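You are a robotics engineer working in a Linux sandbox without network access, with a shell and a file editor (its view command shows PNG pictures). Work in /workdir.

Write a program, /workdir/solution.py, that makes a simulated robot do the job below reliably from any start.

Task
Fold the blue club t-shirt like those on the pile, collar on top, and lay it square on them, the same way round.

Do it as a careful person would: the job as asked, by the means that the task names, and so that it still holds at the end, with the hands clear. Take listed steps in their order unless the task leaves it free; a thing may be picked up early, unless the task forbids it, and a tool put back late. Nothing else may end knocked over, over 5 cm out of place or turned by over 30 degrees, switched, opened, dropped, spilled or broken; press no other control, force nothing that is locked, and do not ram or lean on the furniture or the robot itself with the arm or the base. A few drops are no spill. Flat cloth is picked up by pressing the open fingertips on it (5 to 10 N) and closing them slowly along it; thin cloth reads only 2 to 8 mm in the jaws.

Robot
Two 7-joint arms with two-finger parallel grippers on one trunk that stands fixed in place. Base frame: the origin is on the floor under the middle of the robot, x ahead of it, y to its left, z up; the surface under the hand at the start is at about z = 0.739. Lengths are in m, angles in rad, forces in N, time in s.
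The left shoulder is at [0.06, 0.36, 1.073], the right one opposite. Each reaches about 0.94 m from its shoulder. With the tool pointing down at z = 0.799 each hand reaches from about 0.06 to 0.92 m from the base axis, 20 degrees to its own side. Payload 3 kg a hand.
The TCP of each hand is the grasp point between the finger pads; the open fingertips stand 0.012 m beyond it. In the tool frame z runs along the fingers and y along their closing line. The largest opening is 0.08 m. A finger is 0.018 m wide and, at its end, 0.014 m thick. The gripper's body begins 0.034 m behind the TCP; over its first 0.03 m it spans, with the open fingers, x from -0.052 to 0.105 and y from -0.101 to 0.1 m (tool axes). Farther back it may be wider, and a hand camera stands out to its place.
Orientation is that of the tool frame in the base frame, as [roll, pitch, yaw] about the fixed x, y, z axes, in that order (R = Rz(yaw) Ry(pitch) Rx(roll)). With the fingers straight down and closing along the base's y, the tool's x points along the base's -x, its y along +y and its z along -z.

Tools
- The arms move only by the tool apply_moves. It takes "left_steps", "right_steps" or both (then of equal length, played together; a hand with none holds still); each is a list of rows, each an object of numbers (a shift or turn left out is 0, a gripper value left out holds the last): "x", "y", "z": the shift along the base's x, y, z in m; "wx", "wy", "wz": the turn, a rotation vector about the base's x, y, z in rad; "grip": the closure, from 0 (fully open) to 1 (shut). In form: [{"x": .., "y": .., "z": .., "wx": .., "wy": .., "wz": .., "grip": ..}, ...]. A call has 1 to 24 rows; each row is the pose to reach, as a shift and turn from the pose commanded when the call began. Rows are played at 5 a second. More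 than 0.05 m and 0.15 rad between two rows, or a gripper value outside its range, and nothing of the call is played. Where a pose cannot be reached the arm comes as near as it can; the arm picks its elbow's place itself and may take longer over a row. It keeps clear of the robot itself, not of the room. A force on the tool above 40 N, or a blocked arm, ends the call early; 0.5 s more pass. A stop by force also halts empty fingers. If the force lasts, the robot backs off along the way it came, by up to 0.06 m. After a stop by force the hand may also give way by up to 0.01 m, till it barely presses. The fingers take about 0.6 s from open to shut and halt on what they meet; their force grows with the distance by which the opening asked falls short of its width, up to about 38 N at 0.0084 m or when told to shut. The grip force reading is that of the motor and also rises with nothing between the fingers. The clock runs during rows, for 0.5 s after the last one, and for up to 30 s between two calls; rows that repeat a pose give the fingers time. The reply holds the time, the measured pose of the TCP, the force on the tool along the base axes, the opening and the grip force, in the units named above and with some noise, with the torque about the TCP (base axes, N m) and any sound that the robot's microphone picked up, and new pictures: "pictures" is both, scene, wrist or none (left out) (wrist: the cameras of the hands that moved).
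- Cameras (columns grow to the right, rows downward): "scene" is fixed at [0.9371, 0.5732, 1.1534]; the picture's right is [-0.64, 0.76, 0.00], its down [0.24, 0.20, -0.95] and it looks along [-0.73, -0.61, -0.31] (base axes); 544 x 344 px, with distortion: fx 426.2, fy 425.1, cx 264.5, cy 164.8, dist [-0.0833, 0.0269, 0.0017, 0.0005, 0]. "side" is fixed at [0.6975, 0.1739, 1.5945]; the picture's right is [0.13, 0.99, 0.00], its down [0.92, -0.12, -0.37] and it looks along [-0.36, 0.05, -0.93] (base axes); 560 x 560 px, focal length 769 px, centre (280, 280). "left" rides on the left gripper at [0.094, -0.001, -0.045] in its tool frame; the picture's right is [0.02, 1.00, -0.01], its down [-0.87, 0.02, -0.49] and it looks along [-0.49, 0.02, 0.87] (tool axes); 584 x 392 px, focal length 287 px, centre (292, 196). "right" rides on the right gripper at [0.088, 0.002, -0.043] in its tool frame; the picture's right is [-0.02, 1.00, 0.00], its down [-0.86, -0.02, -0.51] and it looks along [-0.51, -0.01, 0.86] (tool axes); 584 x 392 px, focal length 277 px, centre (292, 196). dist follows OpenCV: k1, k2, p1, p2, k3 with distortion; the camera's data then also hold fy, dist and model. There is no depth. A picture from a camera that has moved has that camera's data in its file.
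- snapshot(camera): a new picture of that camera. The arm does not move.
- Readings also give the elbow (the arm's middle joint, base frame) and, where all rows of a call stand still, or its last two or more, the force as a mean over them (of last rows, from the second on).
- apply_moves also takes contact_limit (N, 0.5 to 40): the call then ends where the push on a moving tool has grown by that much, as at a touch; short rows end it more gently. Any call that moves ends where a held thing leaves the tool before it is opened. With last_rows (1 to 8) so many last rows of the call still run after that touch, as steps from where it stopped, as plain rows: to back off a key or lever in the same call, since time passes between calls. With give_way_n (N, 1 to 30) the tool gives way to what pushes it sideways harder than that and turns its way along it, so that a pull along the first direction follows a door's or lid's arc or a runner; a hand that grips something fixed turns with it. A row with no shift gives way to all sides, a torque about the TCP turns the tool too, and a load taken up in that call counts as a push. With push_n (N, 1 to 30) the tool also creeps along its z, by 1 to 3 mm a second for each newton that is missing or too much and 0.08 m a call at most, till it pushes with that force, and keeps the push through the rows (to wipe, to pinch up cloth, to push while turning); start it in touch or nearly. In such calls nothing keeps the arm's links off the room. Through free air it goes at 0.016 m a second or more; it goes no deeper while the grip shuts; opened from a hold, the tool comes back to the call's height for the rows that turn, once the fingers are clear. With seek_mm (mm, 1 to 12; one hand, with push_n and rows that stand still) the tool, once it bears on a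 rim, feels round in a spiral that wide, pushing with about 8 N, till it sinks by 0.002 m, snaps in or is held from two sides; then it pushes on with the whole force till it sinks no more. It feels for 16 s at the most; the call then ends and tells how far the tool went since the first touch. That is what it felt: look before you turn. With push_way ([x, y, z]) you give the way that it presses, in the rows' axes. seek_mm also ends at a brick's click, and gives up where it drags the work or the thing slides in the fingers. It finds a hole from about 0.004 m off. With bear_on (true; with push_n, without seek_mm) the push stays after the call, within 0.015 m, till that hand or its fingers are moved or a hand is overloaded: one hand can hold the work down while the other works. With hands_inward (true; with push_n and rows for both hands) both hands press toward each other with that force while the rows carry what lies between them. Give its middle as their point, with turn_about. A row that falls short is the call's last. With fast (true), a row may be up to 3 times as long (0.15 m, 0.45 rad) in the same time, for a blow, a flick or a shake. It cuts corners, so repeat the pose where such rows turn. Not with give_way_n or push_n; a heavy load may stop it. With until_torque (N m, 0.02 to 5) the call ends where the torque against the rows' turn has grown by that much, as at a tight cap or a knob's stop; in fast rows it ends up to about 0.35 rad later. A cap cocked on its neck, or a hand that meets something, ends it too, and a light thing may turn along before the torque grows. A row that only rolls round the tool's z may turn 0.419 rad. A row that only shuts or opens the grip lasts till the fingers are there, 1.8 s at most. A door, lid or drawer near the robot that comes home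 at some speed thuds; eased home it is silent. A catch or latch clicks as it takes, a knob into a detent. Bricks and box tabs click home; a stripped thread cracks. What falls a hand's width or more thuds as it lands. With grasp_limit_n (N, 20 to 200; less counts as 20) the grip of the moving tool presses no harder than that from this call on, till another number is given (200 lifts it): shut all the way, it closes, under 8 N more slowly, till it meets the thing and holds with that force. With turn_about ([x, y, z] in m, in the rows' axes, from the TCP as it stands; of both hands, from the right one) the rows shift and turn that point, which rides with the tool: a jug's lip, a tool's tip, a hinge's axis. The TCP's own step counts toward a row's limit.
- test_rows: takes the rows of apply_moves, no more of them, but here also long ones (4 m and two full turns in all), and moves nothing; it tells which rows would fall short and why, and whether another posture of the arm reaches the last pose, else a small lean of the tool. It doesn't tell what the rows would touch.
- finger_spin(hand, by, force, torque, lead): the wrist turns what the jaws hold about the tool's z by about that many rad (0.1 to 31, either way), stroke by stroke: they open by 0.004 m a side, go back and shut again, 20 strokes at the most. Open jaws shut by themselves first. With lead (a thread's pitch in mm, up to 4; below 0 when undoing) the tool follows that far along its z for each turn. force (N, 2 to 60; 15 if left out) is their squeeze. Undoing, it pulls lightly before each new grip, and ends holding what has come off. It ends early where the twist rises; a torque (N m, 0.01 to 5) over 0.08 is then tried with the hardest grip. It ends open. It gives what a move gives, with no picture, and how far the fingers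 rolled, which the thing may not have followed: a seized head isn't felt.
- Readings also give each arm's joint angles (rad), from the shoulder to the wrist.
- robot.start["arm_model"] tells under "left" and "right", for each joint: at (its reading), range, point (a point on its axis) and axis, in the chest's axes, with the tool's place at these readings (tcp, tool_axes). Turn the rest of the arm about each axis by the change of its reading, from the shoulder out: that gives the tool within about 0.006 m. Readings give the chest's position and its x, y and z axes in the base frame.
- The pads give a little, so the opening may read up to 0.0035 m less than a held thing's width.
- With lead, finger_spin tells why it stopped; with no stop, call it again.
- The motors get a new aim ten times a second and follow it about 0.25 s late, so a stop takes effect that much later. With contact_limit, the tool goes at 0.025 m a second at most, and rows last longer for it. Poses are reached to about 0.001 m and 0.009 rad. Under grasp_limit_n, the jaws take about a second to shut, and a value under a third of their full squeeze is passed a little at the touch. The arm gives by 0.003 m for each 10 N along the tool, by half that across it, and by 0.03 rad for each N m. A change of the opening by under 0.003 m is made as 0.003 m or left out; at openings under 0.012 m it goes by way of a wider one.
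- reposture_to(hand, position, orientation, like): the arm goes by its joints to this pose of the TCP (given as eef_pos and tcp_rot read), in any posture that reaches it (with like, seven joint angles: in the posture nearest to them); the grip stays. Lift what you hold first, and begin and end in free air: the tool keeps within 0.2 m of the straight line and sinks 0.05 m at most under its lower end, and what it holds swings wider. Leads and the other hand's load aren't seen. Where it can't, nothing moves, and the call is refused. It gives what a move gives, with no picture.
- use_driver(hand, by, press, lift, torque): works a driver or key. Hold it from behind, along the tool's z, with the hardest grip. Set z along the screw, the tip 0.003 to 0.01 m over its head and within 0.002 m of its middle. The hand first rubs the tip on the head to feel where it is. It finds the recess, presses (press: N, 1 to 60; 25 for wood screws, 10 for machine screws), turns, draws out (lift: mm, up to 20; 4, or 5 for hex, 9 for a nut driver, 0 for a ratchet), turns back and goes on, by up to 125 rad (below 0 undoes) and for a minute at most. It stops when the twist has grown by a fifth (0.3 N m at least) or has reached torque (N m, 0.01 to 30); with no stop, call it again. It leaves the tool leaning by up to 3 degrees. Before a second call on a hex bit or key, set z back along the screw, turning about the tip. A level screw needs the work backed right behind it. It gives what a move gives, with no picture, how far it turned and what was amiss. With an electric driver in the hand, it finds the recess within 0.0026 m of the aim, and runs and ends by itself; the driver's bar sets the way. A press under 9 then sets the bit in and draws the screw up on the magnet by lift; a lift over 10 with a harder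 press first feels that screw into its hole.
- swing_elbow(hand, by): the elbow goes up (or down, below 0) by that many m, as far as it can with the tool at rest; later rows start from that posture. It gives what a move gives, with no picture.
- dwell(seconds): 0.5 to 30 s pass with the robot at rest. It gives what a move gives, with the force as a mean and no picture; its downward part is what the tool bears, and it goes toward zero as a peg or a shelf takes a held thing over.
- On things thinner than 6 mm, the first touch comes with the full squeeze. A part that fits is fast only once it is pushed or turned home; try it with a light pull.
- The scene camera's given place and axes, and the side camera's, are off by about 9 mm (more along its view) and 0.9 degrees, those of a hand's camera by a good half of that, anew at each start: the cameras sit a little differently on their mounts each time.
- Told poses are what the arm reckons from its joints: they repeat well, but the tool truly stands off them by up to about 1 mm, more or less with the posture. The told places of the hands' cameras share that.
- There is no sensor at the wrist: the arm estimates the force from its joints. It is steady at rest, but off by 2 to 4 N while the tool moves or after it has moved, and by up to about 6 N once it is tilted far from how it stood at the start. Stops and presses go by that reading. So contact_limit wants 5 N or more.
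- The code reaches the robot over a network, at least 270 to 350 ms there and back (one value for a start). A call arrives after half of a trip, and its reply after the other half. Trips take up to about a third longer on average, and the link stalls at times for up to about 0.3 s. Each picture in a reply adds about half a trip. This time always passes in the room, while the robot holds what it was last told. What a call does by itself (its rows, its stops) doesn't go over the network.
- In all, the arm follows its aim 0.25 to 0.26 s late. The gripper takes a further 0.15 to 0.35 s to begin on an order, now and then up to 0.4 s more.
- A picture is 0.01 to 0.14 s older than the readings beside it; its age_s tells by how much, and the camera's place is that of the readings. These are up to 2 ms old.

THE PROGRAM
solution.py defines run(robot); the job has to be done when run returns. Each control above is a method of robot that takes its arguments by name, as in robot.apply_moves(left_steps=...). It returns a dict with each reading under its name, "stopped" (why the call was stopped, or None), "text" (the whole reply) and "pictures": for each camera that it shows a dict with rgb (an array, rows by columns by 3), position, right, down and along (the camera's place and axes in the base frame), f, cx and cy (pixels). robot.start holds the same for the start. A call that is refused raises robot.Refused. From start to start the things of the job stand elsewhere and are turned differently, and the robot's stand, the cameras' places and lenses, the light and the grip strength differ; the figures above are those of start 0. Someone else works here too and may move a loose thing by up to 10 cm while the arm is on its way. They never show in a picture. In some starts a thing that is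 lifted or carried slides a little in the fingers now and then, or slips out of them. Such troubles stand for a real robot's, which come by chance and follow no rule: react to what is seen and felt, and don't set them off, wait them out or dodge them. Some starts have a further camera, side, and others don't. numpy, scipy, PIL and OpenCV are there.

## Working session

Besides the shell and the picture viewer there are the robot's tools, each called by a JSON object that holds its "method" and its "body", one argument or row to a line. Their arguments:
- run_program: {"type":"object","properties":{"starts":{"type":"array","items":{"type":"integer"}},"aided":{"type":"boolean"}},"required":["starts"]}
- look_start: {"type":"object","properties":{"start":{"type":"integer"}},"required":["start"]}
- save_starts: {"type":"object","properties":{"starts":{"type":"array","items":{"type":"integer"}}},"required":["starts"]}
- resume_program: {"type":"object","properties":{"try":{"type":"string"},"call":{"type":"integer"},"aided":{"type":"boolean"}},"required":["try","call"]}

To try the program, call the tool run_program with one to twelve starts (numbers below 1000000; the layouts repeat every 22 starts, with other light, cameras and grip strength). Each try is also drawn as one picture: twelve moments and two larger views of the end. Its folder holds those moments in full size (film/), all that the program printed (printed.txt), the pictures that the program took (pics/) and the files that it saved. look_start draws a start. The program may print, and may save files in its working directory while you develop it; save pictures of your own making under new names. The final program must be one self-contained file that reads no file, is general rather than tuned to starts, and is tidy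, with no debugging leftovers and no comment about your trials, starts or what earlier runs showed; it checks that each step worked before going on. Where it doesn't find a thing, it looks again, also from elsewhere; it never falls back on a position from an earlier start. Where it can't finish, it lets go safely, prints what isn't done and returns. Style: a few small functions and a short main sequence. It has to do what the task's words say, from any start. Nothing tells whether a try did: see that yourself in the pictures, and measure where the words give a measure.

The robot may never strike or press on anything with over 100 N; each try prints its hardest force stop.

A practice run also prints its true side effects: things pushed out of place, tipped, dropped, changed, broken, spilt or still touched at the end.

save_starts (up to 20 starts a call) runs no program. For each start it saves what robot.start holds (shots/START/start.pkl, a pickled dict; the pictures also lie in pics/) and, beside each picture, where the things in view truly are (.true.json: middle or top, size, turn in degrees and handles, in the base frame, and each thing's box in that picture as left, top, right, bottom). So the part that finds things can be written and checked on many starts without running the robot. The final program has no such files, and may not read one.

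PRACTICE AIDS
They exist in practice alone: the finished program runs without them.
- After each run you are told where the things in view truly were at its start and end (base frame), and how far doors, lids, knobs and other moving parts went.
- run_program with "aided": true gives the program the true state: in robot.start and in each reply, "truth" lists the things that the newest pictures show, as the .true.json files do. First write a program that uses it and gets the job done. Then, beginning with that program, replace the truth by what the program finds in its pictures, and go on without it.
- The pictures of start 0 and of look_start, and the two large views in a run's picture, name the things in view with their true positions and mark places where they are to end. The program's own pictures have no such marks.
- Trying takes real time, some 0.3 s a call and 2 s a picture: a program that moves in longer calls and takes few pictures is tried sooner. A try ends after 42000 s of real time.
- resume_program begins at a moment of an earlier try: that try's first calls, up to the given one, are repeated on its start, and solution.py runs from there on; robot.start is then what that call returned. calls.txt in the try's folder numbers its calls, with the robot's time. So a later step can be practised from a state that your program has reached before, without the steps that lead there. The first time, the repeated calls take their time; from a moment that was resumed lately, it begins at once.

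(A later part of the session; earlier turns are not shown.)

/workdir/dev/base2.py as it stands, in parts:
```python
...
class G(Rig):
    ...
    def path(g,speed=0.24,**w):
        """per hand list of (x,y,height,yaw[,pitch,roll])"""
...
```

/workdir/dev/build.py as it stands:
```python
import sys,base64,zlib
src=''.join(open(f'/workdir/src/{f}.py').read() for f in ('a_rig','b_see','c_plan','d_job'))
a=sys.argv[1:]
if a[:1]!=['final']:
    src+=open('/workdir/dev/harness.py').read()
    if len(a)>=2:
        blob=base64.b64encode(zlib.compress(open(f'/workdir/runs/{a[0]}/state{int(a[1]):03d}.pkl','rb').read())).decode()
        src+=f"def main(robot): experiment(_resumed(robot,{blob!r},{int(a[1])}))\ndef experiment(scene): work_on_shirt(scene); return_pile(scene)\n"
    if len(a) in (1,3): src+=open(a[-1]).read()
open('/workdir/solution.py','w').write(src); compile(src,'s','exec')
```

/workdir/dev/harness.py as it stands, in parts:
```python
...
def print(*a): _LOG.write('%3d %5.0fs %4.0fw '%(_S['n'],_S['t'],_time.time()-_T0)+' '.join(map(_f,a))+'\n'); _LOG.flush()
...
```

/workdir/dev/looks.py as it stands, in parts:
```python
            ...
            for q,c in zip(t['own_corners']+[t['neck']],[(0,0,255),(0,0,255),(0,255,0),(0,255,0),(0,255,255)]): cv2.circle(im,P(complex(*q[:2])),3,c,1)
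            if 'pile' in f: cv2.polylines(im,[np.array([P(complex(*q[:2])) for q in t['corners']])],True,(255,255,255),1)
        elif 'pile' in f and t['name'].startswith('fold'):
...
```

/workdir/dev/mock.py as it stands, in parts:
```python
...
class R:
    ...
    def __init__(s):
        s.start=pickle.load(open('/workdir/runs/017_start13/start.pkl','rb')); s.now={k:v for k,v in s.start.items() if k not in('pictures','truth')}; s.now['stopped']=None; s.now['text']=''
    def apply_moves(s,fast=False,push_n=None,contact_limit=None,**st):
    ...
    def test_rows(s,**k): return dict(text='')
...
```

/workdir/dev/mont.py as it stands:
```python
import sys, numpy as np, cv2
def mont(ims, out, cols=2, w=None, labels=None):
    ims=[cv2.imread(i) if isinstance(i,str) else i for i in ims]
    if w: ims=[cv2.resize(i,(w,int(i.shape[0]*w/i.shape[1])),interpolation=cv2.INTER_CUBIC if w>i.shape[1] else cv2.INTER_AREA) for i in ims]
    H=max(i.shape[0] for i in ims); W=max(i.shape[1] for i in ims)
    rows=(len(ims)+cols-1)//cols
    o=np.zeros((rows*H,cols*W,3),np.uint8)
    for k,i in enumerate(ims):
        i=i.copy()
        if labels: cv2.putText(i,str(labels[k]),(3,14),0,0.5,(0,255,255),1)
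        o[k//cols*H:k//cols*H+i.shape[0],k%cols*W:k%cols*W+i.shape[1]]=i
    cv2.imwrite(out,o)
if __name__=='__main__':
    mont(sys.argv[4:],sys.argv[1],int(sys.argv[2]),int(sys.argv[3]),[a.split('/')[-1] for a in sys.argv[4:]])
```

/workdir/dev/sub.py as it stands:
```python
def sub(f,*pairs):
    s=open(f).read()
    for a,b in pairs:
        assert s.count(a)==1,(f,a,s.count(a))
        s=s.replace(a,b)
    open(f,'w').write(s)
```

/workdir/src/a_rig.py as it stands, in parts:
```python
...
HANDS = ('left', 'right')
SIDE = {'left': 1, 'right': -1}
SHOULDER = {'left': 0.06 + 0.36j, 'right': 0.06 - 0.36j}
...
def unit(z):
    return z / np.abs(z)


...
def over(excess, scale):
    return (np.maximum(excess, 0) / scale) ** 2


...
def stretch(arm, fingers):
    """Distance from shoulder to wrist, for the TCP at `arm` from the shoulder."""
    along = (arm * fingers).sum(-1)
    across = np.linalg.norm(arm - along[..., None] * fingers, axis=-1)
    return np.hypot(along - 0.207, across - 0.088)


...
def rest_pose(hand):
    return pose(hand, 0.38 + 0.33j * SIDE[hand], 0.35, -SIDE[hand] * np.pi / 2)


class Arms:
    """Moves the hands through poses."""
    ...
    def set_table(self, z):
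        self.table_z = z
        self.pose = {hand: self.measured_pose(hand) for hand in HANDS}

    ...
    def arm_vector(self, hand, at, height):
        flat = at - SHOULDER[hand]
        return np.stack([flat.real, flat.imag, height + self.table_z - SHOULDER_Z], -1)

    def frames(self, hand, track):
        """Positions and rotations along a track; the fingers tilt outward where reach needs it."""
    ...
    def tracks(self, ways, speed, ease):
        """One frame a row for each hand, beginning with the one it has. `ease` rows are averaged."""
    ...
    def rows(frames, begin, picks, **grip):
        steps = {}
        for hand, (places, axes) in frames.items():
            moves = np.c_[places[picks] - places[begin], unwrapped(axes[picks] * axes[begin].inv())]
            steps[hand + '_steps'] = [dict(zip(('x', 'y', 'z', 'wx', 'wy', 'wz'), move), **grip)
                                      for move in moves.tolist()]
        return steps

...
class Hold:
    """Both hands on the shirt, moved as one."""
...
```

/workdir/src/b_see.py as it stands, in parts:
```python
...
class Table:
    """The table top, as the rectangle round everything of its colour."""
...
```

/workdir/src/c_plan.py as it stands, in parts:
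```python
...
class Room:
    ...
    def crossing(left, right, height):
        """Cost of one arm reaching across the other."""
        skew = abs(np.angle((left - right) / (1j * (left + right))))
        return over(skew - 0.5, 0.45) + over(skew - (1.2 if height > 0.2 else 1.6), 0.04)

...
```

View /workdir/runs/023_start5/film.png

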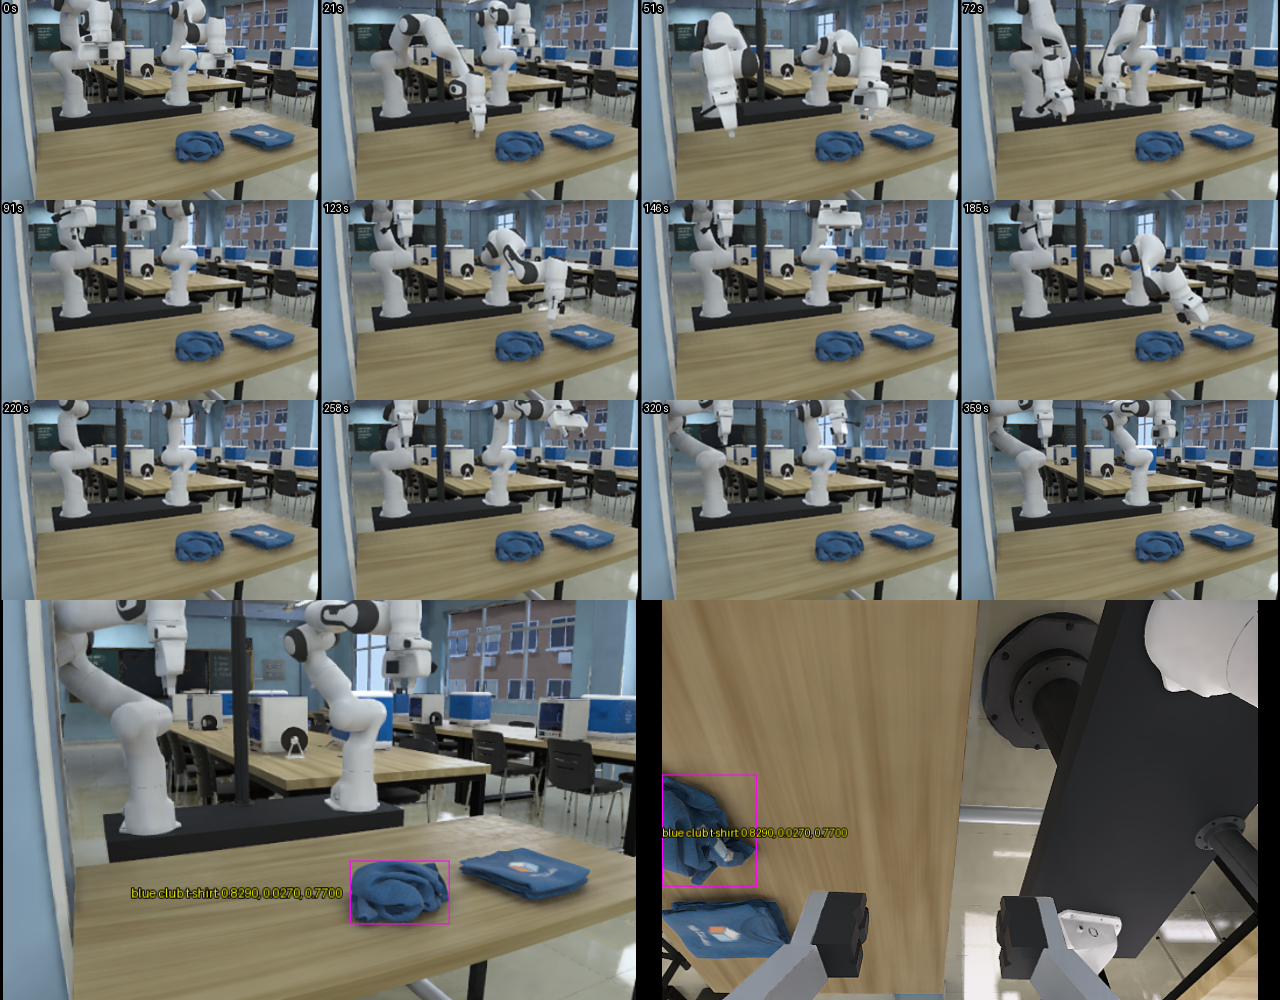

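```bash
cd /workdir && cat > dev/elb.py <<'E'
import glob,pickle,sys,re
exec(''.join(open(f'/workdir/src/{f}.py').read() for f in ('a_rig','b_see')))
LAY=pickle.load(open('/workdir/dev/layouts.pkl','rb'))
def table(k):
    T=Table.__new__(Table); T.__dict__=LAY[k][0]; return T
def fk(h,q):
    s=-SIDE[h]; R=Rotation.from_euler('ZY',[s*q[0],q[1]]); R3=R*Rotation.from_euler('Z',s*q[2])
    e=R.apply([0,0,.316])+R3.apply([.0825,0,0]); R4=R3*Rotation.from_euler('Y',q[3]); w=e+R4.apply([-.0825,0,.384])
    return e,w
def read(d):
    for l in open(d+'/joints.txt'):
        n=int(l.split()[0]); parts=l.split(None,2)[2].split('|')
        yield n,{h:(np.array(p.split('q')[0].split(),float),np.array(p.split('q')[1].split('F')[0].split(),float)) for h,p in zip(HANDS,parts)}
def wall(T,h,z): a=(z/T.way).imag; return T.left-a if h=='left' else a-T.right
if __name__=='__main__':
  for d in sys.argv[1:]:
    st=sorted(glob.glob(d+'/look*pile.pkl'))
    if not st: continue
    L=pickle.load(open(st[0],'rb')); T=Table.__new__(Table); T.__dict__=L['table']; h='left' if L['pile'][0].imag<0 else 'right'
    r=[]
    for n,J in read(d):
        e,w=fk(h,J[h][1]); r.append((wall(T,h,SHOULDER[h]+complex(*e[:2])),wall(T,h,SHOULDER[h]+complex(*w[:2])),n))
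    r=np.array(r); print(d[-12:],h,'shoulder %.2f'%wall(T,h,SHOULDER[h]),'elbow',[(int(x[2]),round(float(x[0]),2)) for x in r[np.argsort(r[:,0])[:4]]],'wrist',[(int(x[2]),round(float(x[1]),2)) for x in r[np.argsort(r[:,1])[:2]]])
E
python3 dev/elb.py runs/023*; python3 - <<'E'
import sys; sys.path.insert(0,'dev')
from elb import *
print([(k,round(float(wall(table(k),h,SHOULDER[h])),2),int(np.degrees(np.angle(table(k).way)))) for k in LAY for h in ['left' if LAY[k][1][0].imag<0 else 'right']])
for d,h,a,b in (('runs/023_start5','right',15,60),('runs/023_start0','left',22,70)):
  print(d)
  for n,J in read(d):
    if a<=n<b:
        e,w=fk(h,J[h][1]); print(n,J[h][0].round(2),J[h][1][[0,1,2,4]],'out %.2f swivel %.2f'%(e[1]*SIDE[h],SIDE[h]*(complex(*e[:2])/unit(complex(*w[:2]))).imag))
E
```

```text
s/023_start0 left shoulder 0.23 elbow [(219, 0.11), (217, 0.11), (220, 0.11), (221, 0.11)] wrist [(212, 0.23), (213, 0.23)]
s/023_start1 left shoulder 0.23 elbow [(192, -0.07), (194, -0.07), (195, -0.07), (188, -0.07)] wrist [(210, 0.12), (204, 0.12)]
/023_start11 left shoulder 0.40 elbow [(133, 0.23), (124, 0.32), (123, 0.32), (65, 0.34)] wrist [(123, 0.28), (124, 0.29)]
/023_start14 left shoulder 0.24 elbow [(119, 0.11), (116, 0.11), (112, 0.11), (118, 0.11)] wrist [(93, 0.25), (232, 0.27)]
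/023_start16 left shoulder 0.33 elbow [(111, 0.17), (110, 0.17), (108, 0.17), (109, 0.17)] wrist [(215, 0.28), (216, 0.28)]
/023_start18 left shoulder 0.23 elbow [(187, -0.08), (186, -0.07), (188, -0.06), (192, -0.06)] wrist [(187, 0.12), (184, 0.13)]
/023_start24 right shoulder 0.30 elbow [(195, 0.09), (188, 0.09), (190, 0.09), (192, 0.09)] wrist [(156, 0.18), (155, 0.18)]
s/023_start4 left shoulder 0.31 elbow [(175, 0.23), (174, 0.23), (193, 0.24), (177, 0.24)] wrist [(194, 0.21), (174, 0.22)]
s/023_start5 right shoulder 0.22 elbow [(109, -0.02), (123, -0.01), (126, -0.01), (124, -0.01)] wrist [(74, 0.17), (22, 0.18)]
s/023_start6 left shoulder 0.41 elbow [(83, 0.13), (99, 0.14), (101, 0.14), (104, 0.14)] wrist [(83, 0.23), (82, 0.24)]
s/023_start8 left shoulder 0.26 elbow [(126, 0.0), (133, 0.0), (129, 0.0), (132, 0.0)] wrist [(49, 0.23), (100, 0.23)]
s/023_start9 left shoulder 0.36 elbow [(225, 0.06), (229, 0.07), (215, 0.07), (228, 0.07)] wrist [(225, 0.28), (221, 0.29)]
[(0, 0.23, 11), (1, 0.23, -11), (2, 0.11, 8), (3, 0.24, 0), (4, 0.31, -7), (5, 0.22, 0), (6, 0.41, -14), (7, 0.25, -1), (8, 0.26, 11), (9, 0.36, -1), (10, 0.14, 9), (11, 0.4, -12), (12, 0.25, -2), (13, 0.27, -3), (14, 0.24, 14), (15, 0.16, 1), (16, 0.33, 3), (17, 0.26, 12), (18, 0.24, -3), (19, 0.4, -13), (20, 0.3, -14), (21, 0.46, 14), (24, 0.3, 7)]
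runs/023_start5
16 [ 0.38 -0.33  1.09] [ 0.16 -0.74 -0.06 -0.05] out 0.03 swivel 0.02
18 [ 0.44 -0.16  0.94] [ 0.14 -0.2   0.36  0.18] out -0.03 swivel -0.02
19 [ 0.44 -0.16  0.84] [ 0.13  0.14  0.31 -0.14] out -0.04 swivel 0.01
20 [ 0.4  -0.33  1.26] [ 0.26 -0.68 -0.16  0.02] out 0.05 swivel 0.05
21 [ 0.76 -0.39  0.83] [ 0.13  0.78 -0.23  0.37] out -0.02 swivel -0.03
22 [ 0.81 -0.39  0.88] [ 0.09  0.87 -0.22  0.34] out -0.01 swivel -0.02
23 [ 0.56 -0.13  1.39] [ 0.52 -0.26 -0.07 -0.03] out 0.01 swivel 0.01
25 [ 0.44 -0.21  0.94] [ 0.29 -0.23  0.07  0.23] out -0.01 swivel -0.01
26 [ 0.43 -0.21  0.84] [0.32 0.1  0.08 0.38] out -0.04 swivel 0.00
27 [ 0.9  -0.14  1.34] [0.19 0.68 0.1  0.17] out -0.06 swivel 0.01
28 [ 0.49 -0.29  0.83] [0.13 0.19 0.03 0.28] out -0.02 swivel 0.00
29 [ 0.44 -0.31  0.88] [ 0.09 -0.08  0.02  0.24] out -0.01 swivel -0.00
30 [ 0.55 -0.12  1.39] [ 0.45 -0.27  0.01  0.01] out 0.00 swivel -0.00
32 [ 0.4  -0.06  0.94] [ 0.24 -0.1   0.49  0.07] out -0.05 swivel -0.01
33 [ 0.4  -0.06  0.84] [ 0.25  0.21  0.43 -0.22] out -0.07 swivel 0.03
34 [ 0.55 -0.38  1.2 ] [ 0.32 -0.26 -0.33 -0.08] out 0.03 swivel 0.03
35 [ 0.55 -0.39  1.19] [ 0.32 -0.25 -0.34 -0.08] out 0.03 swivel 0.03
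36 [ 0.8  -0.24  1.  ] [ 0.3   0.73 -0.21  0.15] out -0.06 swivel -0.02
37 [ 0.59 -0.36  0.83] [ 0.25  0.38 -0.24  0.18] out -0.03 swivel -0.02
38 [ 0.54 -0.39  0.88] [ 0.24  0.15 -0.29  0.08] out -0.01 swivel -0.01
39 [ 0.38 -0.33  1.16] [ 0.21 -0.77 -0.09 -0.06] out 0.04 swivel 0.03
41 [ 0.38 -0.33  1.16] [ 0.21 -0.77 -0.09 -0.06] out 0.04 swivel 0.03
42 [ 0.38 -0.33  1.16] [ 0.21 -0.77 -0.09 -0.06] out 0.04 swivel 0.03
43 [ 0.38 -0.33  1.16] [ 0.21 -0.77 -0.09 -0.06] out 0.04 swivel 0.03
44 [ 0.38 -0.33  1.16] [ 0.21 -0.77 -0.09 -0.06] out 0.04 swivel 0.03
45 [ 0.38 -0.33  1.16] [ 0.21 -0.77 -0.09 -0.06] out 0.04 swivel 0.03
46 [ 0.38 -0.33  1.16] [ 0.21 -0.77 -0.09 -0.06] out 0.04 swivel 0.03
48 [ 0.38 -0.33  1.16] [ 0.21 -0.77 -0.09 -0.06] out 0.04 swivel 0.03
49 [ 0.38 -0.33  1.16] [ 0.21 -0.77 -0.09 -0.06] out 0.04 swivel 0.03
50 [ 0.38 -0.33  1.16] [ 0.21 -0.77 -0.09 -0.06] out 0.04 swivel 0.03
51 [ 0.38 -0.33  1.16] [ 0.21 -0.77 -0.09 -0.06] out 0.04 swivel 0.03
52 [ 0.38 -0.33  1.16] [ 0.21 -0.77 -0.09 -0.06] out 0.04 swivel 0.03
53 [ 0.38 -0.33  1.16] [ 0.21 -0.77 -0.09 -0.06] out 0.04 swivel 0.03
54 [ 0.53 -0.18  1.39] [ 0.73 -0.42 -0.27 -0.16] out 0.05 swivel 0.04
56 [ 0.51 -0.2   0.94] [ 0.39 -0.08 -0.02  0.31] out -0.02 swivel 0.00
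57 [ 0.51 -0.2   0.84] [0.1  0.3  0.41 1.14] out -0.05 swivel 0.04
58 [0.55 0.17 1.12] [ 0.67  0.34  0.19 -0.13] out -0.13 swivel 0.01
59 [ 0.72 -0.    0.88] [0.35 0.71 0.15 0.04] out -0.10 swivel 0.02
runs/023_start0
22 [0.38 0.33 1.16] [ 0.12 -0.77 -0.02 -0.02] out 0.02 swivel 0.01
23 [0.38 0.33 1.16] [ 0.12 -0.76 -0.02 -0.02] out 0.02 swivel 0.01
25 [0.8  0.25 0.94] [ 0.13  0.84 -0.03  0.13] out -0.04 swivel -0.00
26 [0.8  0.26 0.83] [ 0.13  0.98 -0.01  0.12] out -0.04 swivel -0.00
27 [0.44 0.24 1.26] [ 0.22 -0.51  0.02  0.13] out 0.02 swivel -0.00
28 [0.8  0.26 0.83] [ 0.13  0.92 -0.03  0.18] out -0.04 swivel -0.00
29 [0.86 0.26 0.88] [ 0.11  1.06 -0.02  0.15] out -0.03 swivel -0.00
30 [0.58 0.03 1.39] [ 0.31 -0.04  0.24  0.02] out -0.04 swivel -0.00
32 [0.43 0.17 0.94] [ 0.21 -0.2   0.26  0.28] out -0.02 swivel -0.02
33 [0.43 0.17 0.83] [0.22 0.13 0.27 0.28] out -0.05 swivel 0.01
34 [0.84 0.18 1.34] [0.12 0.52 0.14 0.06] out -0.04 swivel 0.01
35 [0.43 0.1  0.84] [0.3  0.17 0.29 0.14] out -0.06 swivel 0.01
36 [0.41 0.1  0.83] [0.33 0.2  0.3  0.13] out -0.07 swivel 0.02
37 [0.36 0.09 0.88] [ 0.35 -0.07  0.4   0.29] out -0.05 swivel -0.01
38 [0.38 0.33 1.16] [ 0.2  -0.76 -0.08 -0.06] out 0.04 swivel 0.03
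40 [0.8  0.1  0.94] [ 0.33  0.96  0.02 -0.02] out -0.10 swivel 0.00
41 [0.8  0.1  0.83] [ 0.32  1.09  0.03 -0.03] out -0.10 swivel 0.00
42 [0.52 0.43 1.19] [ 0.07 -0.3  -0.19 -0.06] out 0.02 swivel 0.02
43 [0.53 0.44 1.19] [ 0.07 -0.28 -0.2  -0.06] out 0.02 swivel 0.02
44 [0.79 0.31 1.  ] [ 0.13  0.65 -0.09  0.06] out -0.03 swivel -0.01
45 [0.57 0.41 0.83] [ 0.05  0.34 -0.14  0.1 ] out 0.00 swivel -0.01
46 [0.52 0.44 0.88] [ 0.01  0.12 -0.17  0.04] out 0.01 swivel -0.01
47 [0.38 0.33 1.16] [ 0.07 -0.77  0.02  0.01] out 0.01 swivel -0.01
49 [0.38 0.33 1.16] [ 0.07 -0.76  0.02  0.02] out 0.01 swivel -0.01
50 [0.38 0.33 1.16] [ 0.07 -0.76  0.02  0.02] out 0.01 swivel -0.01
51 [0.38 0.33 1.16] [ 0.07 -0.76  0.02  0.02] out 0.01 swivel -0.01
52 [0.38 0.33 1.16] [ 0.07 -0.76  0.02  0.02] out 0.01 swivel -0.01
53 [0.38 0.33 1.16] [ 0.07 -0.76  0.02  0.02] out 0.01 swivel -0.01
54 [0.38 0.33 1.16] [ 0.07 -0.76  0.02  0.01] out 0.01 swivel -0.01
55 [0.51 0.22 1.39] [ 0.56 -0.51 -0.18 -0.13] out 0.06 swivel 0.04
57 [0.49 0.24 0.94] [ 0.18 -0.16  0.15  0.4 ] out -0.02 swivel -0.01
58 [0.49 0.24 0.83] [-0.21  0.26  0.58  0.56] out -0.01 swivel 0.05
59 [ 0.78 -0.07  1.12] [ 0.17  0.85  0.61 -0.18] out -0.09 swivel 0.04
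60 [ 0.54 -0.11  0.88] [ 0.16  0.61  0.6  -0.23] out -0.08 swivel 0.08
61 [ 0.48 -0.12  0.93] [ 0.13  0.45  0.7  -0.15] out -0.08 swivel 0.07
62 [0.38 0.33 1.16] [-0.3  -0.81  0.29  0.21] out -0.07 swivel -0.10
64 [0.38 0.33 1.16] [-0.3  -0.8   0.29  0.21] out -0.07 swivel -0.10
65 [0.38 0.33 1.16] [-0.3  -0.8   0.29  0.21] out -0.07 swivel -0.10
66 [0.38 0.33 1.16] [-0.3  -0.8   0.29  0.21] out -0.07 swivel -0.10
67 [0.38 0.33 1.16] [-0.3  -0.8   0.29  0.21] out -0.07 swivel -0.10
68 [0.38 0.33 1.16] [-0.3  -0.8   0.29  0.21] out -0.07 swivel -0.10
69 [0.38 0.33 1.16] [-0.3  -0.81  0.29  0.21] out -0.07 swivel -0.10
```

```bash
cd /workdir && cat > dev/e16.py <<'E'
def main(robot):
    arms=Arms(robot); rng=np.random.default_rng(); arms.set_table(0.737); out=[]
    for h in HANDS:
        p,a=arms.frames(h,np.array([rest_pose(h)])); az=np.angle(rest_pose(h).at-SHOULDER[h])
        arms.reading=robot.reposture_to(hand=h,position=p[0].tolist(),orientation=a[0].as_euler('xyz').tolist(),like=[-SIDE[h]*az,-.75,0,2.7,0,1.2,SIDE[h]*(rest_pose(h).yaw-az)])
    arms.set_table(0.737)
    while _time.time()-_T0<240:
        kind=rng.integers(4); m=complex(rng.uniform(.42,.88),rng.uniform(-.4,.4))
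        span=rng.uniform(.13,.19) if kind<2 else rng.uniform(.18,.5); line=1j*unit(m)*np.exp(1j*rng.uniform(-1.9,1.9)*(0.7 if kind<2 else 1))
        l,r=m+line*span/2,m-line*span/2
        if not all(.41<abs(z-SHOULDER[h])<.84 for h,z in zip(HANDS,(l,r))): continue
        pitch=-.36 if kind<2 else rng.choice([0,-.12]); h=Hold(arms,l,r,pitch); H=0.015 if kind%2==0 else rng.choice([.07,.31] if kind<2 else [.02,.2,.5])
        ways={k:[p._replace(height=.13),p._replace(height=.015)] for k,p in h.pinches.items()} if kind%2==0 else h.ways([(h.middle,h.angle,H)])
        fr=arms.tracks(ways,2.5,1); last=len(fr['left'][0])-1
        try: t=robot.r.test_rows(**arms.rows(fr,0,np.unique(np.linspace(1,last,24).round().astype(int))))['text']
        except robot.Refused: continue
        out.append(dict(kind=kind,l=l,r=r,pitch=pitch,H=H,text=[x for x in t.split('\n') if 'fall short' in x],fr={k:(v[0][-1],v[1][-1].as_matrix()) for k,v in fr.items()}))
    _pickle.dump(out,open('out.pkl','wb')); print(len(out))
E
python3 dev/build.py dev/e16.py
```

```text
(no output)
```

{"method": "run_program", "body": {
  "starts": [0,1,2,3],
  "aided": true
}}

```text
start 0: the program ran to its end; ended at 308 s after 876 calls; force stops 0; side effects: none; picture: runs/024_start0/film.png
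truly, at the start (base frame, m): blue club t-shirt middle [0.573, 0.074, 0.769], its own corners (two of the hem, then the upper outer ends) [[0.498, 0.045, 0.741], [0.581, 0.044, 0.744], [0.613, -0.003, 0.74], [0.476, 0.114, 0.74]], the middle of its top edge [0.668, 0.111, 0.748], 18% lying open; folded club t-shirt middle [0.701, -0.213, 0.77], turned -92.0 degrees; folded club t-shirt middle [0.711, -0.225, 0.749], turned -94.0 degrees
truly, at the end (base frame, m): blue club t-shirt middle [0.573, 0.074, 0.769], its own corners (two of the hem, then the upper outer ends) [[0.498, 0.045, 0.741], [0.581, 0.044, 0.744], [0.613, -0.003, 0.74], [0.476, 0.114, 0.74]], the middle of its top edge [0.668, 0.111, 0.748], 18% lying open

start 1: the program ran to its end; ended at 299 s after 899 calls; force stops 0; side effects: none; picture: runs/024_start1/film.png
truly, at the start (base frame, m): blue club t-shirt middle [0.552, -0.111, 0.766], its own corners (two of the hem, then the upper outer ends) [[0.493, -0.056, 0.738], [0.528, -0.131, 0.741], [0.501, -0.181, 0.737], [0.545, -0.006, 0.737]], the middle of its top edge [0.627, -0.179, 0.746], 18% lying open; folded club t-shirt middle [0.468, -0.538, 0.767], turned -86.0 degrees; folded club t-shirt middle [0.482, -0.539, 0.747], turned -88.0 degrees
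truly, at the end (base frame, m): blue club t-shirt middle [0.552, -0.111, 0.766], its own corners (two of the hem, then the upper outer ends) [[0.493, -0.056, 0.738], [0.528, -0.131, 0.741], [0.501, -0.181, 0.737], [0.545, -0.006, 0.737]], the middle of its top edge [0.627, -0.179, 0.746], 18% lying open; folded club t-shirt middle [0.468, -0.538, 0.767], turned -86.0 degrees; folded club t-shirt middle [0.482, -0.539, 0.747], turned -88.0 degrees

start 2: the program ran to its end; ended at 331 s after 787 calls; force stops 0; side effects: none; picture: runs/024_start2/film.png
truly, at the start (base frame, m): blue club t-shirt middle [0.585, -0.031, 0.764], its own corners (two of the hem, then the upper outer ends) [[0.505, -0.024, 0.736], [0.579, -0.061, 0.739], [0.587, -0.117, 0.735], [0.516, 0.048, 0.735]], the middle of its top edge [0.687, -0.039, 0.744], 17% lying open; folded club t-shirt middle [0.633, -0.423, 0.765], turned -102.0 degrees; folded club t-shirt middle [0.641, -0.431, 0.745], turned -105.0 degrees
truly, at the end (base frame, m): blue club t-shirt middle [0.585, -0.031, 0.764], its own corners (two of the hem, then the upper outer ends) [[0.505, -0.024, 0.736], [0.579, -0.061, 0.739], [0.587, -0.117, 0.735], [0.516, 0.048, 0.735]], the middle of its top edge [0.687, -0.039, 0.744], 17% lying open; folded club t-shirt middle [0.633, -0.423, 0.765], turned -102.0 degrees; folded club t-shirt middle [0.641, -0.431, 0.745], turned -105.0 degrees

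start 3: the program ran to its end; ended at 306 s after 907 calls; force stops 0; side effects: none; picture: runs/024_start3/film.png
truly, at the start (base frame, m): blue club t-shirt middle [0.656, -0.022, 0.766], its own corners (two of the hem, then the upper outer ends) [[0.59, 0.024, 0.737], [0.635, -0.045, 0.74], [0.614, -0.098, 0.737], [0.635, 0.08, 0.737]], the middle of its top edge [0.74, -0.08, 0.745], 18% lying open; folded club t-shirt middle [0.563, -0.418, 0.767], turned -85.0 degrees; folded club t-shirt middle [0.577, -0.421, 0.746], turned -88.0 degrees
truly, at the end (base frame, m): blue club t-shirt middle [0.656, -0.022, 0.766], its own corners (two of the hem, then the upper outer ends) [[0.59, 0.024, 0.737], [0.635, -0.045, 0.74], [0.614, -0.098, 0.737], [0.635, 0.08, 0.737]], the middle of its top edge [0.74, -0.08, 0.745], 18% lying open; folded club t-shirt middle [0.563, -0.418, 0.767], turned -85.0 degrees; folded club t-shirt middle [0.577, -0.421, 0.746], turned -88.0 degrees
```

```bash
cd /workdir && cat runs/024*/log.txt | cut -c1-200; cat runs/024_start[01]/joints.txt | cut -c1-170; cat > dev/t7.py <<'E'
import glob,pickle,re,collections
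exec(open('/workdir/src/a_rig.py').read())
D=[d for f in glob.glob('/workdir/runs/024*/out.pkl') for d in pickle.load(open(f,'rb'))]
for d in D:
    d['meet']=any('other arm' in t for t in d['text']); d['bad']=bool(d['text'])
if __name__=='__main__':
  print(collections.Counter(re.search(r'\(row \d+: ([^;(]*)',d['text'][0])[1] if d['text'] else '' for d in D))
  im=np.full((400,1600,3),255,'u1')
  for d in D:
    sk=abs(np.angle((d['l']-d['r'])/(1j*(d['l']+d['r'])))); sp=abs(d['l']-d['r'])
    y=(sp-.13)/.06 if d['kind']<2 else (sp-.18)/.32
    cv2.circle(im,(int(d['kind']*400+sk*200),int(390-y*380)),2+int(d['H']>.25)*2,(0,0,255) if d['meet'] else (255,0,0) if d['bad'] else (0,170,0),1)
  for x in range(0,1600,100): cv2.line(im,(x,0),(x,400),(0,0,0) if x%400==0 else (200,200,200))
  cv2.imwrite('/workdir/v/m.png',im)
E
python3 dev/t7.py
```

```text
  2     7s  240w 874
  2     7s  240w END
  2     6s  240w 897
  2     6s  240w END
  2     7s  240w 785
  2     7s  240w END
  2     6s  240w 905
  2     6s  240w END
  1   2.9  0.380  0.330  1.087 q  0.11 -0.75 -0.01  2.70 -0.01  1.18 -1.47 F   0  -2   1 w 80.0 |  0.480 -0.067  1.020 q  0.54 -0.04  0.07  2.26  0.00  0.93  0.61 F  -1  
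  2   6.7  0.380  0.330  1.087 q  0.11 -0.75 -0.01  2.70 -0.01  1.18 -1.47 F   0  -0   1 w 80.0 |  0.380 -0.330  1.087 q  0.10 -0.74 -0.01  2.70 -0.01  1.18 -1.47 F   1  
  1   3.5  0.380  0.330  1.087 q  0.11 -0.75 -0.01  2.70 -0.01  1.19 -1.47 F  -1   0   1 w 79.9 |  0.551 -0.420  1.083 q -0.13 -0.17  0.01  2.23  0.00  1.08 -0.12 F  -1  
  2   6.4  0.380  0.330  1.087 q  0.11 -0.74 -0.01  2.70 -0.01  1.19 -1.47 F  -1   1   0 w 79.9 |  0.380 -0.330  1.087 q  0.11 -0.75 -0.01  2.70 -0.01  1.18 -1.47 F  -1  
Counter({'': 3352, 'the arm would meet the other arm': 107, 'joint 1 at its end ': 2})
```

View /workdir/v/m.png

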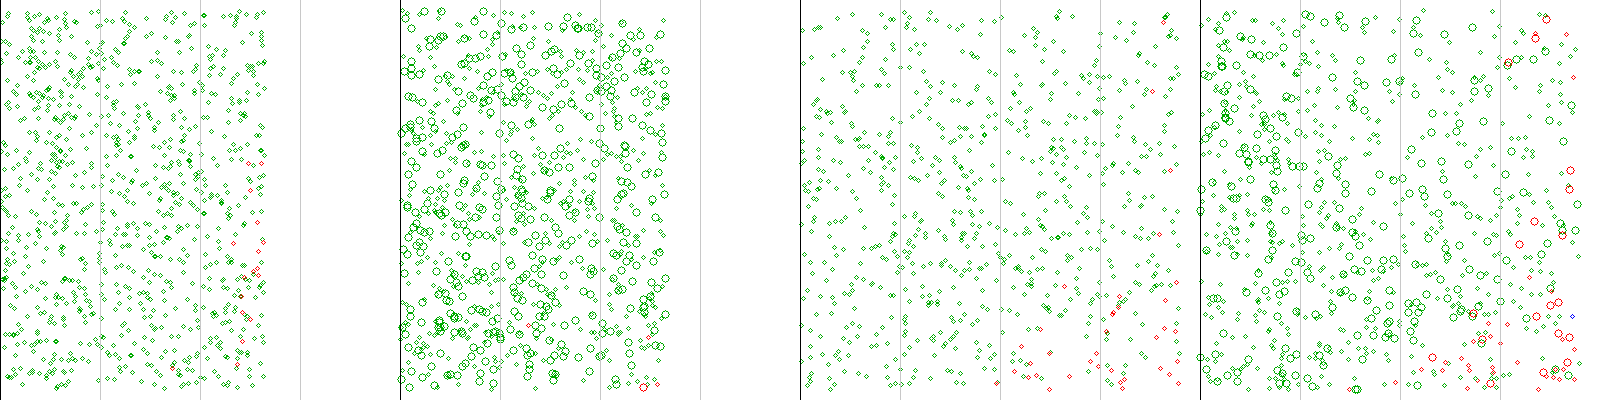

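```bash
cd /workdir && grep -B3 -m1 REFUSED runs/023_start6/log.txt | cut -c1-170; python3 - <<'E'
exec(open('dev/sub.py').read())
sub('src/c_plan.py',
("        return over(skew - 0.5, 0.45) + over(skew - (1.2 if height > 0.2 else 1.6), 0.04)",
"""        limit = np.interp(abs(left - right), [0.21, 0.32], [1.0, 1.25 if height > 0.2 else 1.55])
        return over(skew / limit - 0.33, 0.3) + over(skew - limit, 0.04)"""))
import pickle
exec(''.join(open(f'src/{f}.py').read() for f in ('a_rig','b_see','c_plan')))
class R: start=pickle.load(open('/workdir/runs/017_start13/start.pkl','rb'))
a=Arms(R); a.set_table(0.737)
for x in np.arange(0.84,0.98,0.01):
    p,ax=a.frames('left',np.array([[x+0.25j,0.02,-1.57,-.12]])); f=ax.apply([0,0,1])[0]; print('%.2f z %.3f tilt %.2f need %.3f'%(x,p[0,2]-.737,np.arccos(-f[2]),stretch(a.arm_vector('left',np.array(x+.25j),p[0,2]-.737),f)))
E
python3 dev/t3.py | cut -c1-200 | sed -E 's/pushes/p/g; s/pinch/pi/g; s/strip/st/g'
```

```text
 17    33s   25w    short: test_rows left hand would fall short: row 15 (row 15: joint 2 at its end (1 is at the shoulder); short by 0.012 m and 0.157 rad; another postur
 18    33s   26w   lay Lay[(0.900,-0.025) line 0 back 180 [0.360 0.450]] span 0.460
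 20    39s   29w   pinch {l:[(0.875,0.154) 0.025 -2.926 0.390] r:[(0.603,-0.211) 0.025 0.915 -0.120]}
 23    48s   34w REFUSED apply_moves row 15 steps farther than a row can; nothing moved
0.84 z 0.020 tilt 0.12 need 0.702
0.85 z 0.020 tilt 0.15 need 0.701
0.86 z 0.020 tilt 0.20 need 0.700
0.87 z 0.020 tilt 0.25 need 0.700
0.88 z 0.020 tilt 0.30 need 0.701
0.89 z 0.022 tilt 0.36 need 0.702
0.90 z 0.024 tilt 0.43 need 0.702
0.91 z 0.032 tilt 0.53 need 0.700
0.92 z 0.046 tilt 0.66 need 0.695
0.93 z 0.062 tilt 0.84 need 0.694
0.94 z 0.105 tilt 1.61 need 0.692
0.95 z 0.105 tilt 1.61 need 0.702
0.96 z 0.064 tilt 0.86 need 0.722
0.97 z 0.064 tilt 0.86 need 0.732
0.98 z 0.064 tilt 0.86 need 0.741
0 [7.4, 5.3, 14.6, 14.7] | lay+1 E0.47 A10 pi 5.3 st 7.4 p 1 awk 1.0 back 1 3.4 | lay-1 E0.47 A-10 pi 4.9 st 5.3 p 1 awk 1.0 back 1 3.4 0.5
1 [11.6, 10.4, 15.4, 15.8] | lay+1 E0.47 A35 pi 2.1 st 10.4 p 1 awk 16.7 back 1 0.0 | lay-1 E0.47 A-14 pi 3.2 st 11.6 p 1 awk 16.7 back 1 0.0 0.7
2 [8.6, 6.8, 15.7, 14.6] | lay+1 E0.47 A10 pi 5.3 st 8.6 p 1 awk 2.0 back 1 0.0 | lay-1 E0.47 A-10 pi 4.9 st 6.8 p 1 awk 2.0 back 1 0.0 0.5
3 [9.6, 8.1, 17.7, 20.2] | lay+1 E0.47 A10 pi 5.3 st 9.6 p 1 awk 2.6 back 1 0.0 | lay-1 E0.47 A-10 pi 4.9 st 8.1 p 1 awk 2.6 back 1 0.0 0.5
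4 [9.2, 7.3, 14.6, 14.9] | lay+1 E0.47 A-25 pi 2.3 st 14.9 p 1 awk 6.2 back 1 0.0 | lay-1 E0.47 A-14 pi 3.2 st 9.2 p 1 awk 6.2 back 1 0.0 0.6
5 [9.9, 8.8, 13.6, 16.7] | lay+1 E0.47 A20 pi 2.7 st 9.9 p 2 awk 6.3 back 1 6.4 | lay-1 E0.47 A-20 pi 2.9 st 9.9 p 2 awk 6.3 back 1 6.4 0.6
6 [18.1, 18.5, 77.2, 94.4] | lay+1 E0.37 A50 pi 7.4 st 18.1 p 1 awk 2.1 back 1 0.0 | lay-1 E0.31 A-20 pi 7.3 st 18.1 p 1 awk 2.1 back 1 0.0 0.5
7 [8.6, 7.2, 15.6, 17.7] | lay+1 E0.47 A14 pi 3.9 st 8.6 p 1 awk 1.0 back 1 1.3 | lay-1 E0.47 A-14 pi 3.5 st 8.6 p 1 awk 1.0 back 1 1.3 0.5
8 [7.5, 5.7, 12.3, 16.9] | lay+1 E0.47 A-35 pi 2.1 st 12.3 p 2 awk 13.8 back 1 1.2 | lay-1 E0.47 A-14 pi 4.2 st 5.7 p 1 awk 2.0 back 1 1.0 0.6
9 [6.8, 4.8, 14.8, 15.9] | lay+1 E0.31 A55 pi 0.4 st 4.8 p 1 awk 1.0 back 2 6.5 | lay-1 E0.47 A-14 pi 3.2 st 6.8 p 1 awk 1.1 back 3 5.4 0.6
10 [10.9, 9.6, 19.9, 20.0] | lay+1 E0.47 A10 pi 5.4 st 10.9 p 1 awk 1.0 back 1 0.0 | lay-1 E0.47 A-20 pi 3.2 st 10.9 p 1 awk 1.0 back 1 0.0 0.5
11 [21.4, 22.4, 57.4, 66.0] | lay+1 E0.31 A20 pi 10.6 st 21.4 p 1 awk 2.4 back 1 1.9 | lay-1 E0.31 A-20 pi 9.9 st 21.4 p 1 awk 2.4 back 1 1.9 0.5
12 [9.7, 8.3, 18.9, 19.0] | lay+1 E0.47 A14 pi 3.9 st 9.7 p 1 awk 1.1 back 1 0.0 | lay-1 E0.47 A-20 pi 3.0 st 9.7 p 1 awk 1.1 back 1 0.0 0.5
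13 [9.2, 7.5, 16.0, 16.2] | lay+1 E0.47 A10 pi 5.3 st 9.2 p 1 awk 1.4 back 1 0.0 | lay-1 E0.47 A-14 pi 4.2 st 7.5 p 1 awk 1.4 back 1 0.0 0.5
14 [10.2, 8.0, 26.4, 48.3] | lay+1 E0.47 A10 pi 5.3 st 10.2 p 1 awk 0.4 back 4 4.4 | lay-1 E0.47 A-10 pi 4.4 st 10.2 p 1 awk 0.4 back 4 4.4 0.7
15 [9.9, 8.0, 16.7, 15.7] | lay+1 E0.47 A29 pi 2.8 st 8.0 p 1 awk 1.8 back 1 0.0 | lay-1 E0.47 A-14 pi 4.2 st 8.0 p 1 awk 1.8 back 1 0.0 0.5
16 [7.4, 5.3, 16.1, 27.1] | lay+1 E0.37 A5 pi 5.9 st 5.3 p 2 awk 5.2 back 1 3.3 | lay-1 E0.47 A-14 pi 3.2 st 7.4 p 2 awk 4.4 back 1 0.2 0.6
17 [7.8, 5.8, 19.9, 27.7] | lay+1 E0.47 A10 pi 5.6 st 7.8 p 1 awk 1.2 back 1 3.7 | lay-1 E0.47 A-14 pi 3.2 st 7.8 p 1 awk 1.2 back 1 3.7 0.5
18 [8.2, 6.5, 12.9, 14.1] | lay+1 E0.47 A29 pi 2.8 st 6.5 p 1 awk 5.3 back 2 1.8 | lay-1 E0.47 A-14 pi 4.2 st 6.5 p 1 awk 5.3 back 2 1.8 0.6
19 [20.7, 21.7, 50.7, 63.0] | lay+1 E0.31 A20 pi 10.6 st 20.7 p 1 awk 4.0 back 1 0.0 | lay-1 E0.31 A-20 pi 7.3 st 20.7 p 1 awk 4.0 back 1 0.0 0.5
20 [12.2, 11.1, 15.1, 17.6] | lay+1 E0.47 A10 pi 5.4 st 12.2 p 1 awk 4.5 back 1 0.0 | lay-1 E0.47 A-14 pi 4.2 st 11.1 p 1 awk 4.4 back 1 0.0 0.5
21 [8.8, 7.0, 16.0, 20.8] | lay+1 E0.47 A20 pi 2.7 st 8.8 p 1 awk 3.2 back 1 0.0 | lay-1 E0.47 A-14 pi 4.2 st 7.0 p 1 awk 3.0 back 1 0.0 0.5
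24 [8.4, 7.0, 11.2, 11.5] | lay+1 E0.47 A35 pi 2.1 st 7.0 p 1 awk 1.0 back 1 0.0 | lay-1 E0.47 A-14 pi 4.2 st 7.0 p 1 awk 1.0 back 1 0.0 0.5
```

```bash
cd /workdir && python3 dev/looks.py 3 560 0.17 runs/020_start3/look0{76,89,97}_pile.pkl; python3 - <<'E'
import pickle
for t in pickle.load(open('runs/020_start3/look089_pile.pkl','rb'))['truth']: print(t)
E
```

```text
{'name': 'blue club t-shirt', 'centre': [0.543, -0.379, 0.794], 'corners': [[0.619, -0.251, 0.792], [0.417, -0.293, 0.786], [0.461, -0.5, 0.793], [0.666, -0.463, 0.802]], 'top_z': 0.823, 'own_corners': [[0.636, -0.305, 0.783], [0.617, -0.445, 0.784], [0.624, -0.43, 0.794], [0.578, -0.326, 0.796]], 'lies_open': 0.29, 'neck': [0.66, -0.372, 0.78]}
{'name': 'folded club t-shirt', 'centre': [0.548, -0.371, 0.767], 'size': [0.215, 0.244, 0.021], 'yaw': -79.0, 'tilt': 0, 'foot_top_z': [0.756, 0.777]}
{'name': 'folded club t-shirt', 'centre': [0.561, -0.37, 0.746], 'size': [0.215, 0.244, 0.021], 'yaw': -81.0, 'tilt': 0, 'foot_top_z': [0.734, 0.758]}
```

View /workdir/v/m.png

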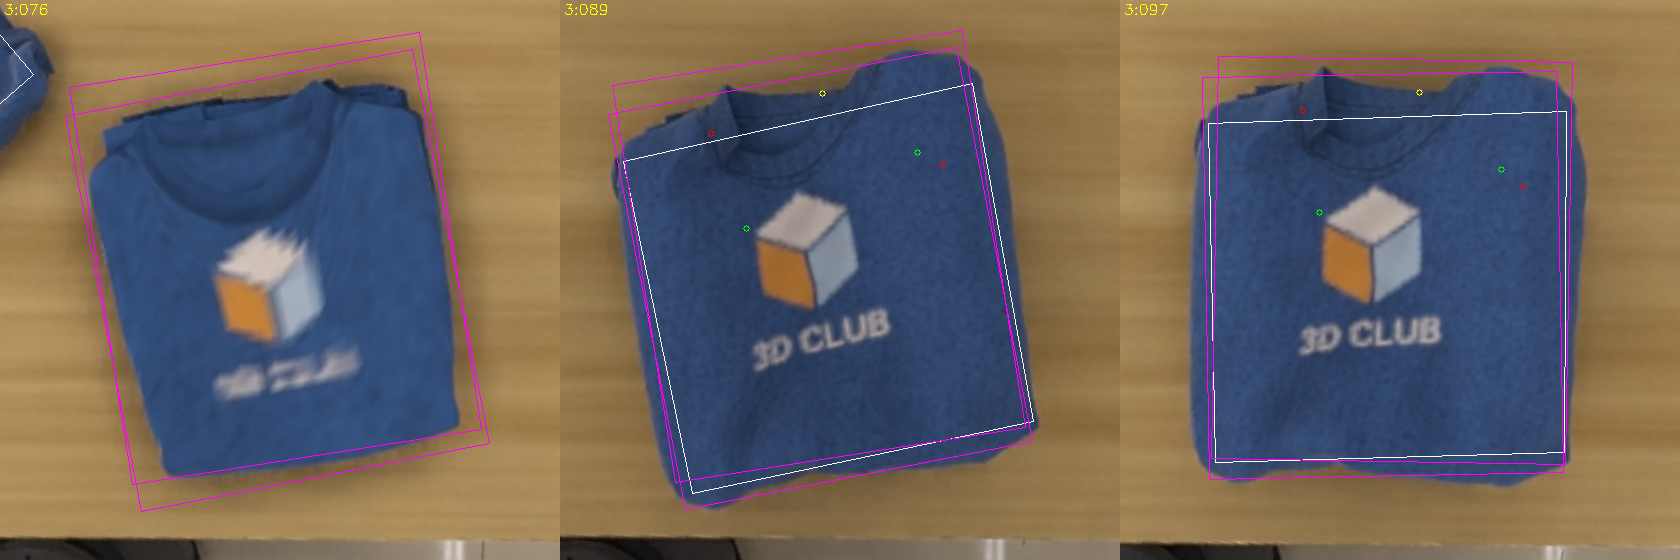

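```bash
cd /workdir && sed -i "s/if 'pile' in f: cv2.polylines(im,\[np.array(\[P(complex(\*q\[:2\]))/if 'pile' in f or px>=400: cv2.polylines(im,[np.array([P(complex(*q[:2]))/" dev/looks.py && python3 dev/looks.py 4 420 0.32 runs/020_start13/look120_shirt.pkl runs/020_start3/look066_shirt.pkl runs/020_start14/look149_shirt.pkl runs/020_start21/look129_shirt.pkl; python3 - <<'E'
import pickle,numpy as np
for f in 'runs/020_start13/look120_shirt.pkl runs/020_start3/look066_shirt.pkl runs/020_start14/look149_shirt.pkl runs/020_start21/look129_shirt.pkl'.split():
    t=pickle.load(open(f,'rb'))['truth'][0]; c=np.array(t['corners']); print(np.linalg.norm((c-np.roll(c,1,0))[:,:2],axis=1).round(3),c[:,2],t['top_z'])
E
cat dev/ends.py; ls runs/020_start14/film
```

```text
[0.42  0.399 0.342 0.403] [0.754 0.744 0.74  0.748] 0.775
[0.443 0.224 0.443 0.18 ] [0.737 0.747 0.749 0.745] 0.767
[0.192 0.469 0.211 0.452] [0.742 0.741 0.742 0.736] 0.753
[0.446 0.187 0.466 0.193] [0.737 0.735 0.741 0.736] 0.76
import sys,cv2
sys.path.insert(0,'dev')
from mont import mont
mont([cv2.imread(d+'/film.png')[600:] for d in sys.argv[3:]],'v/e.png',int(sys.argv[1]),int(sys.argv[2]),[d[5:] for d in sys.argv[3:]])
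00_0s.png
01_28s.png
02_57s.png
03_78s.png
04_102s.png
05_133s.png
06_171s.png
07_216s.png
08_255s.png
09_291s.png
10_348s.png
11_422s.png
```

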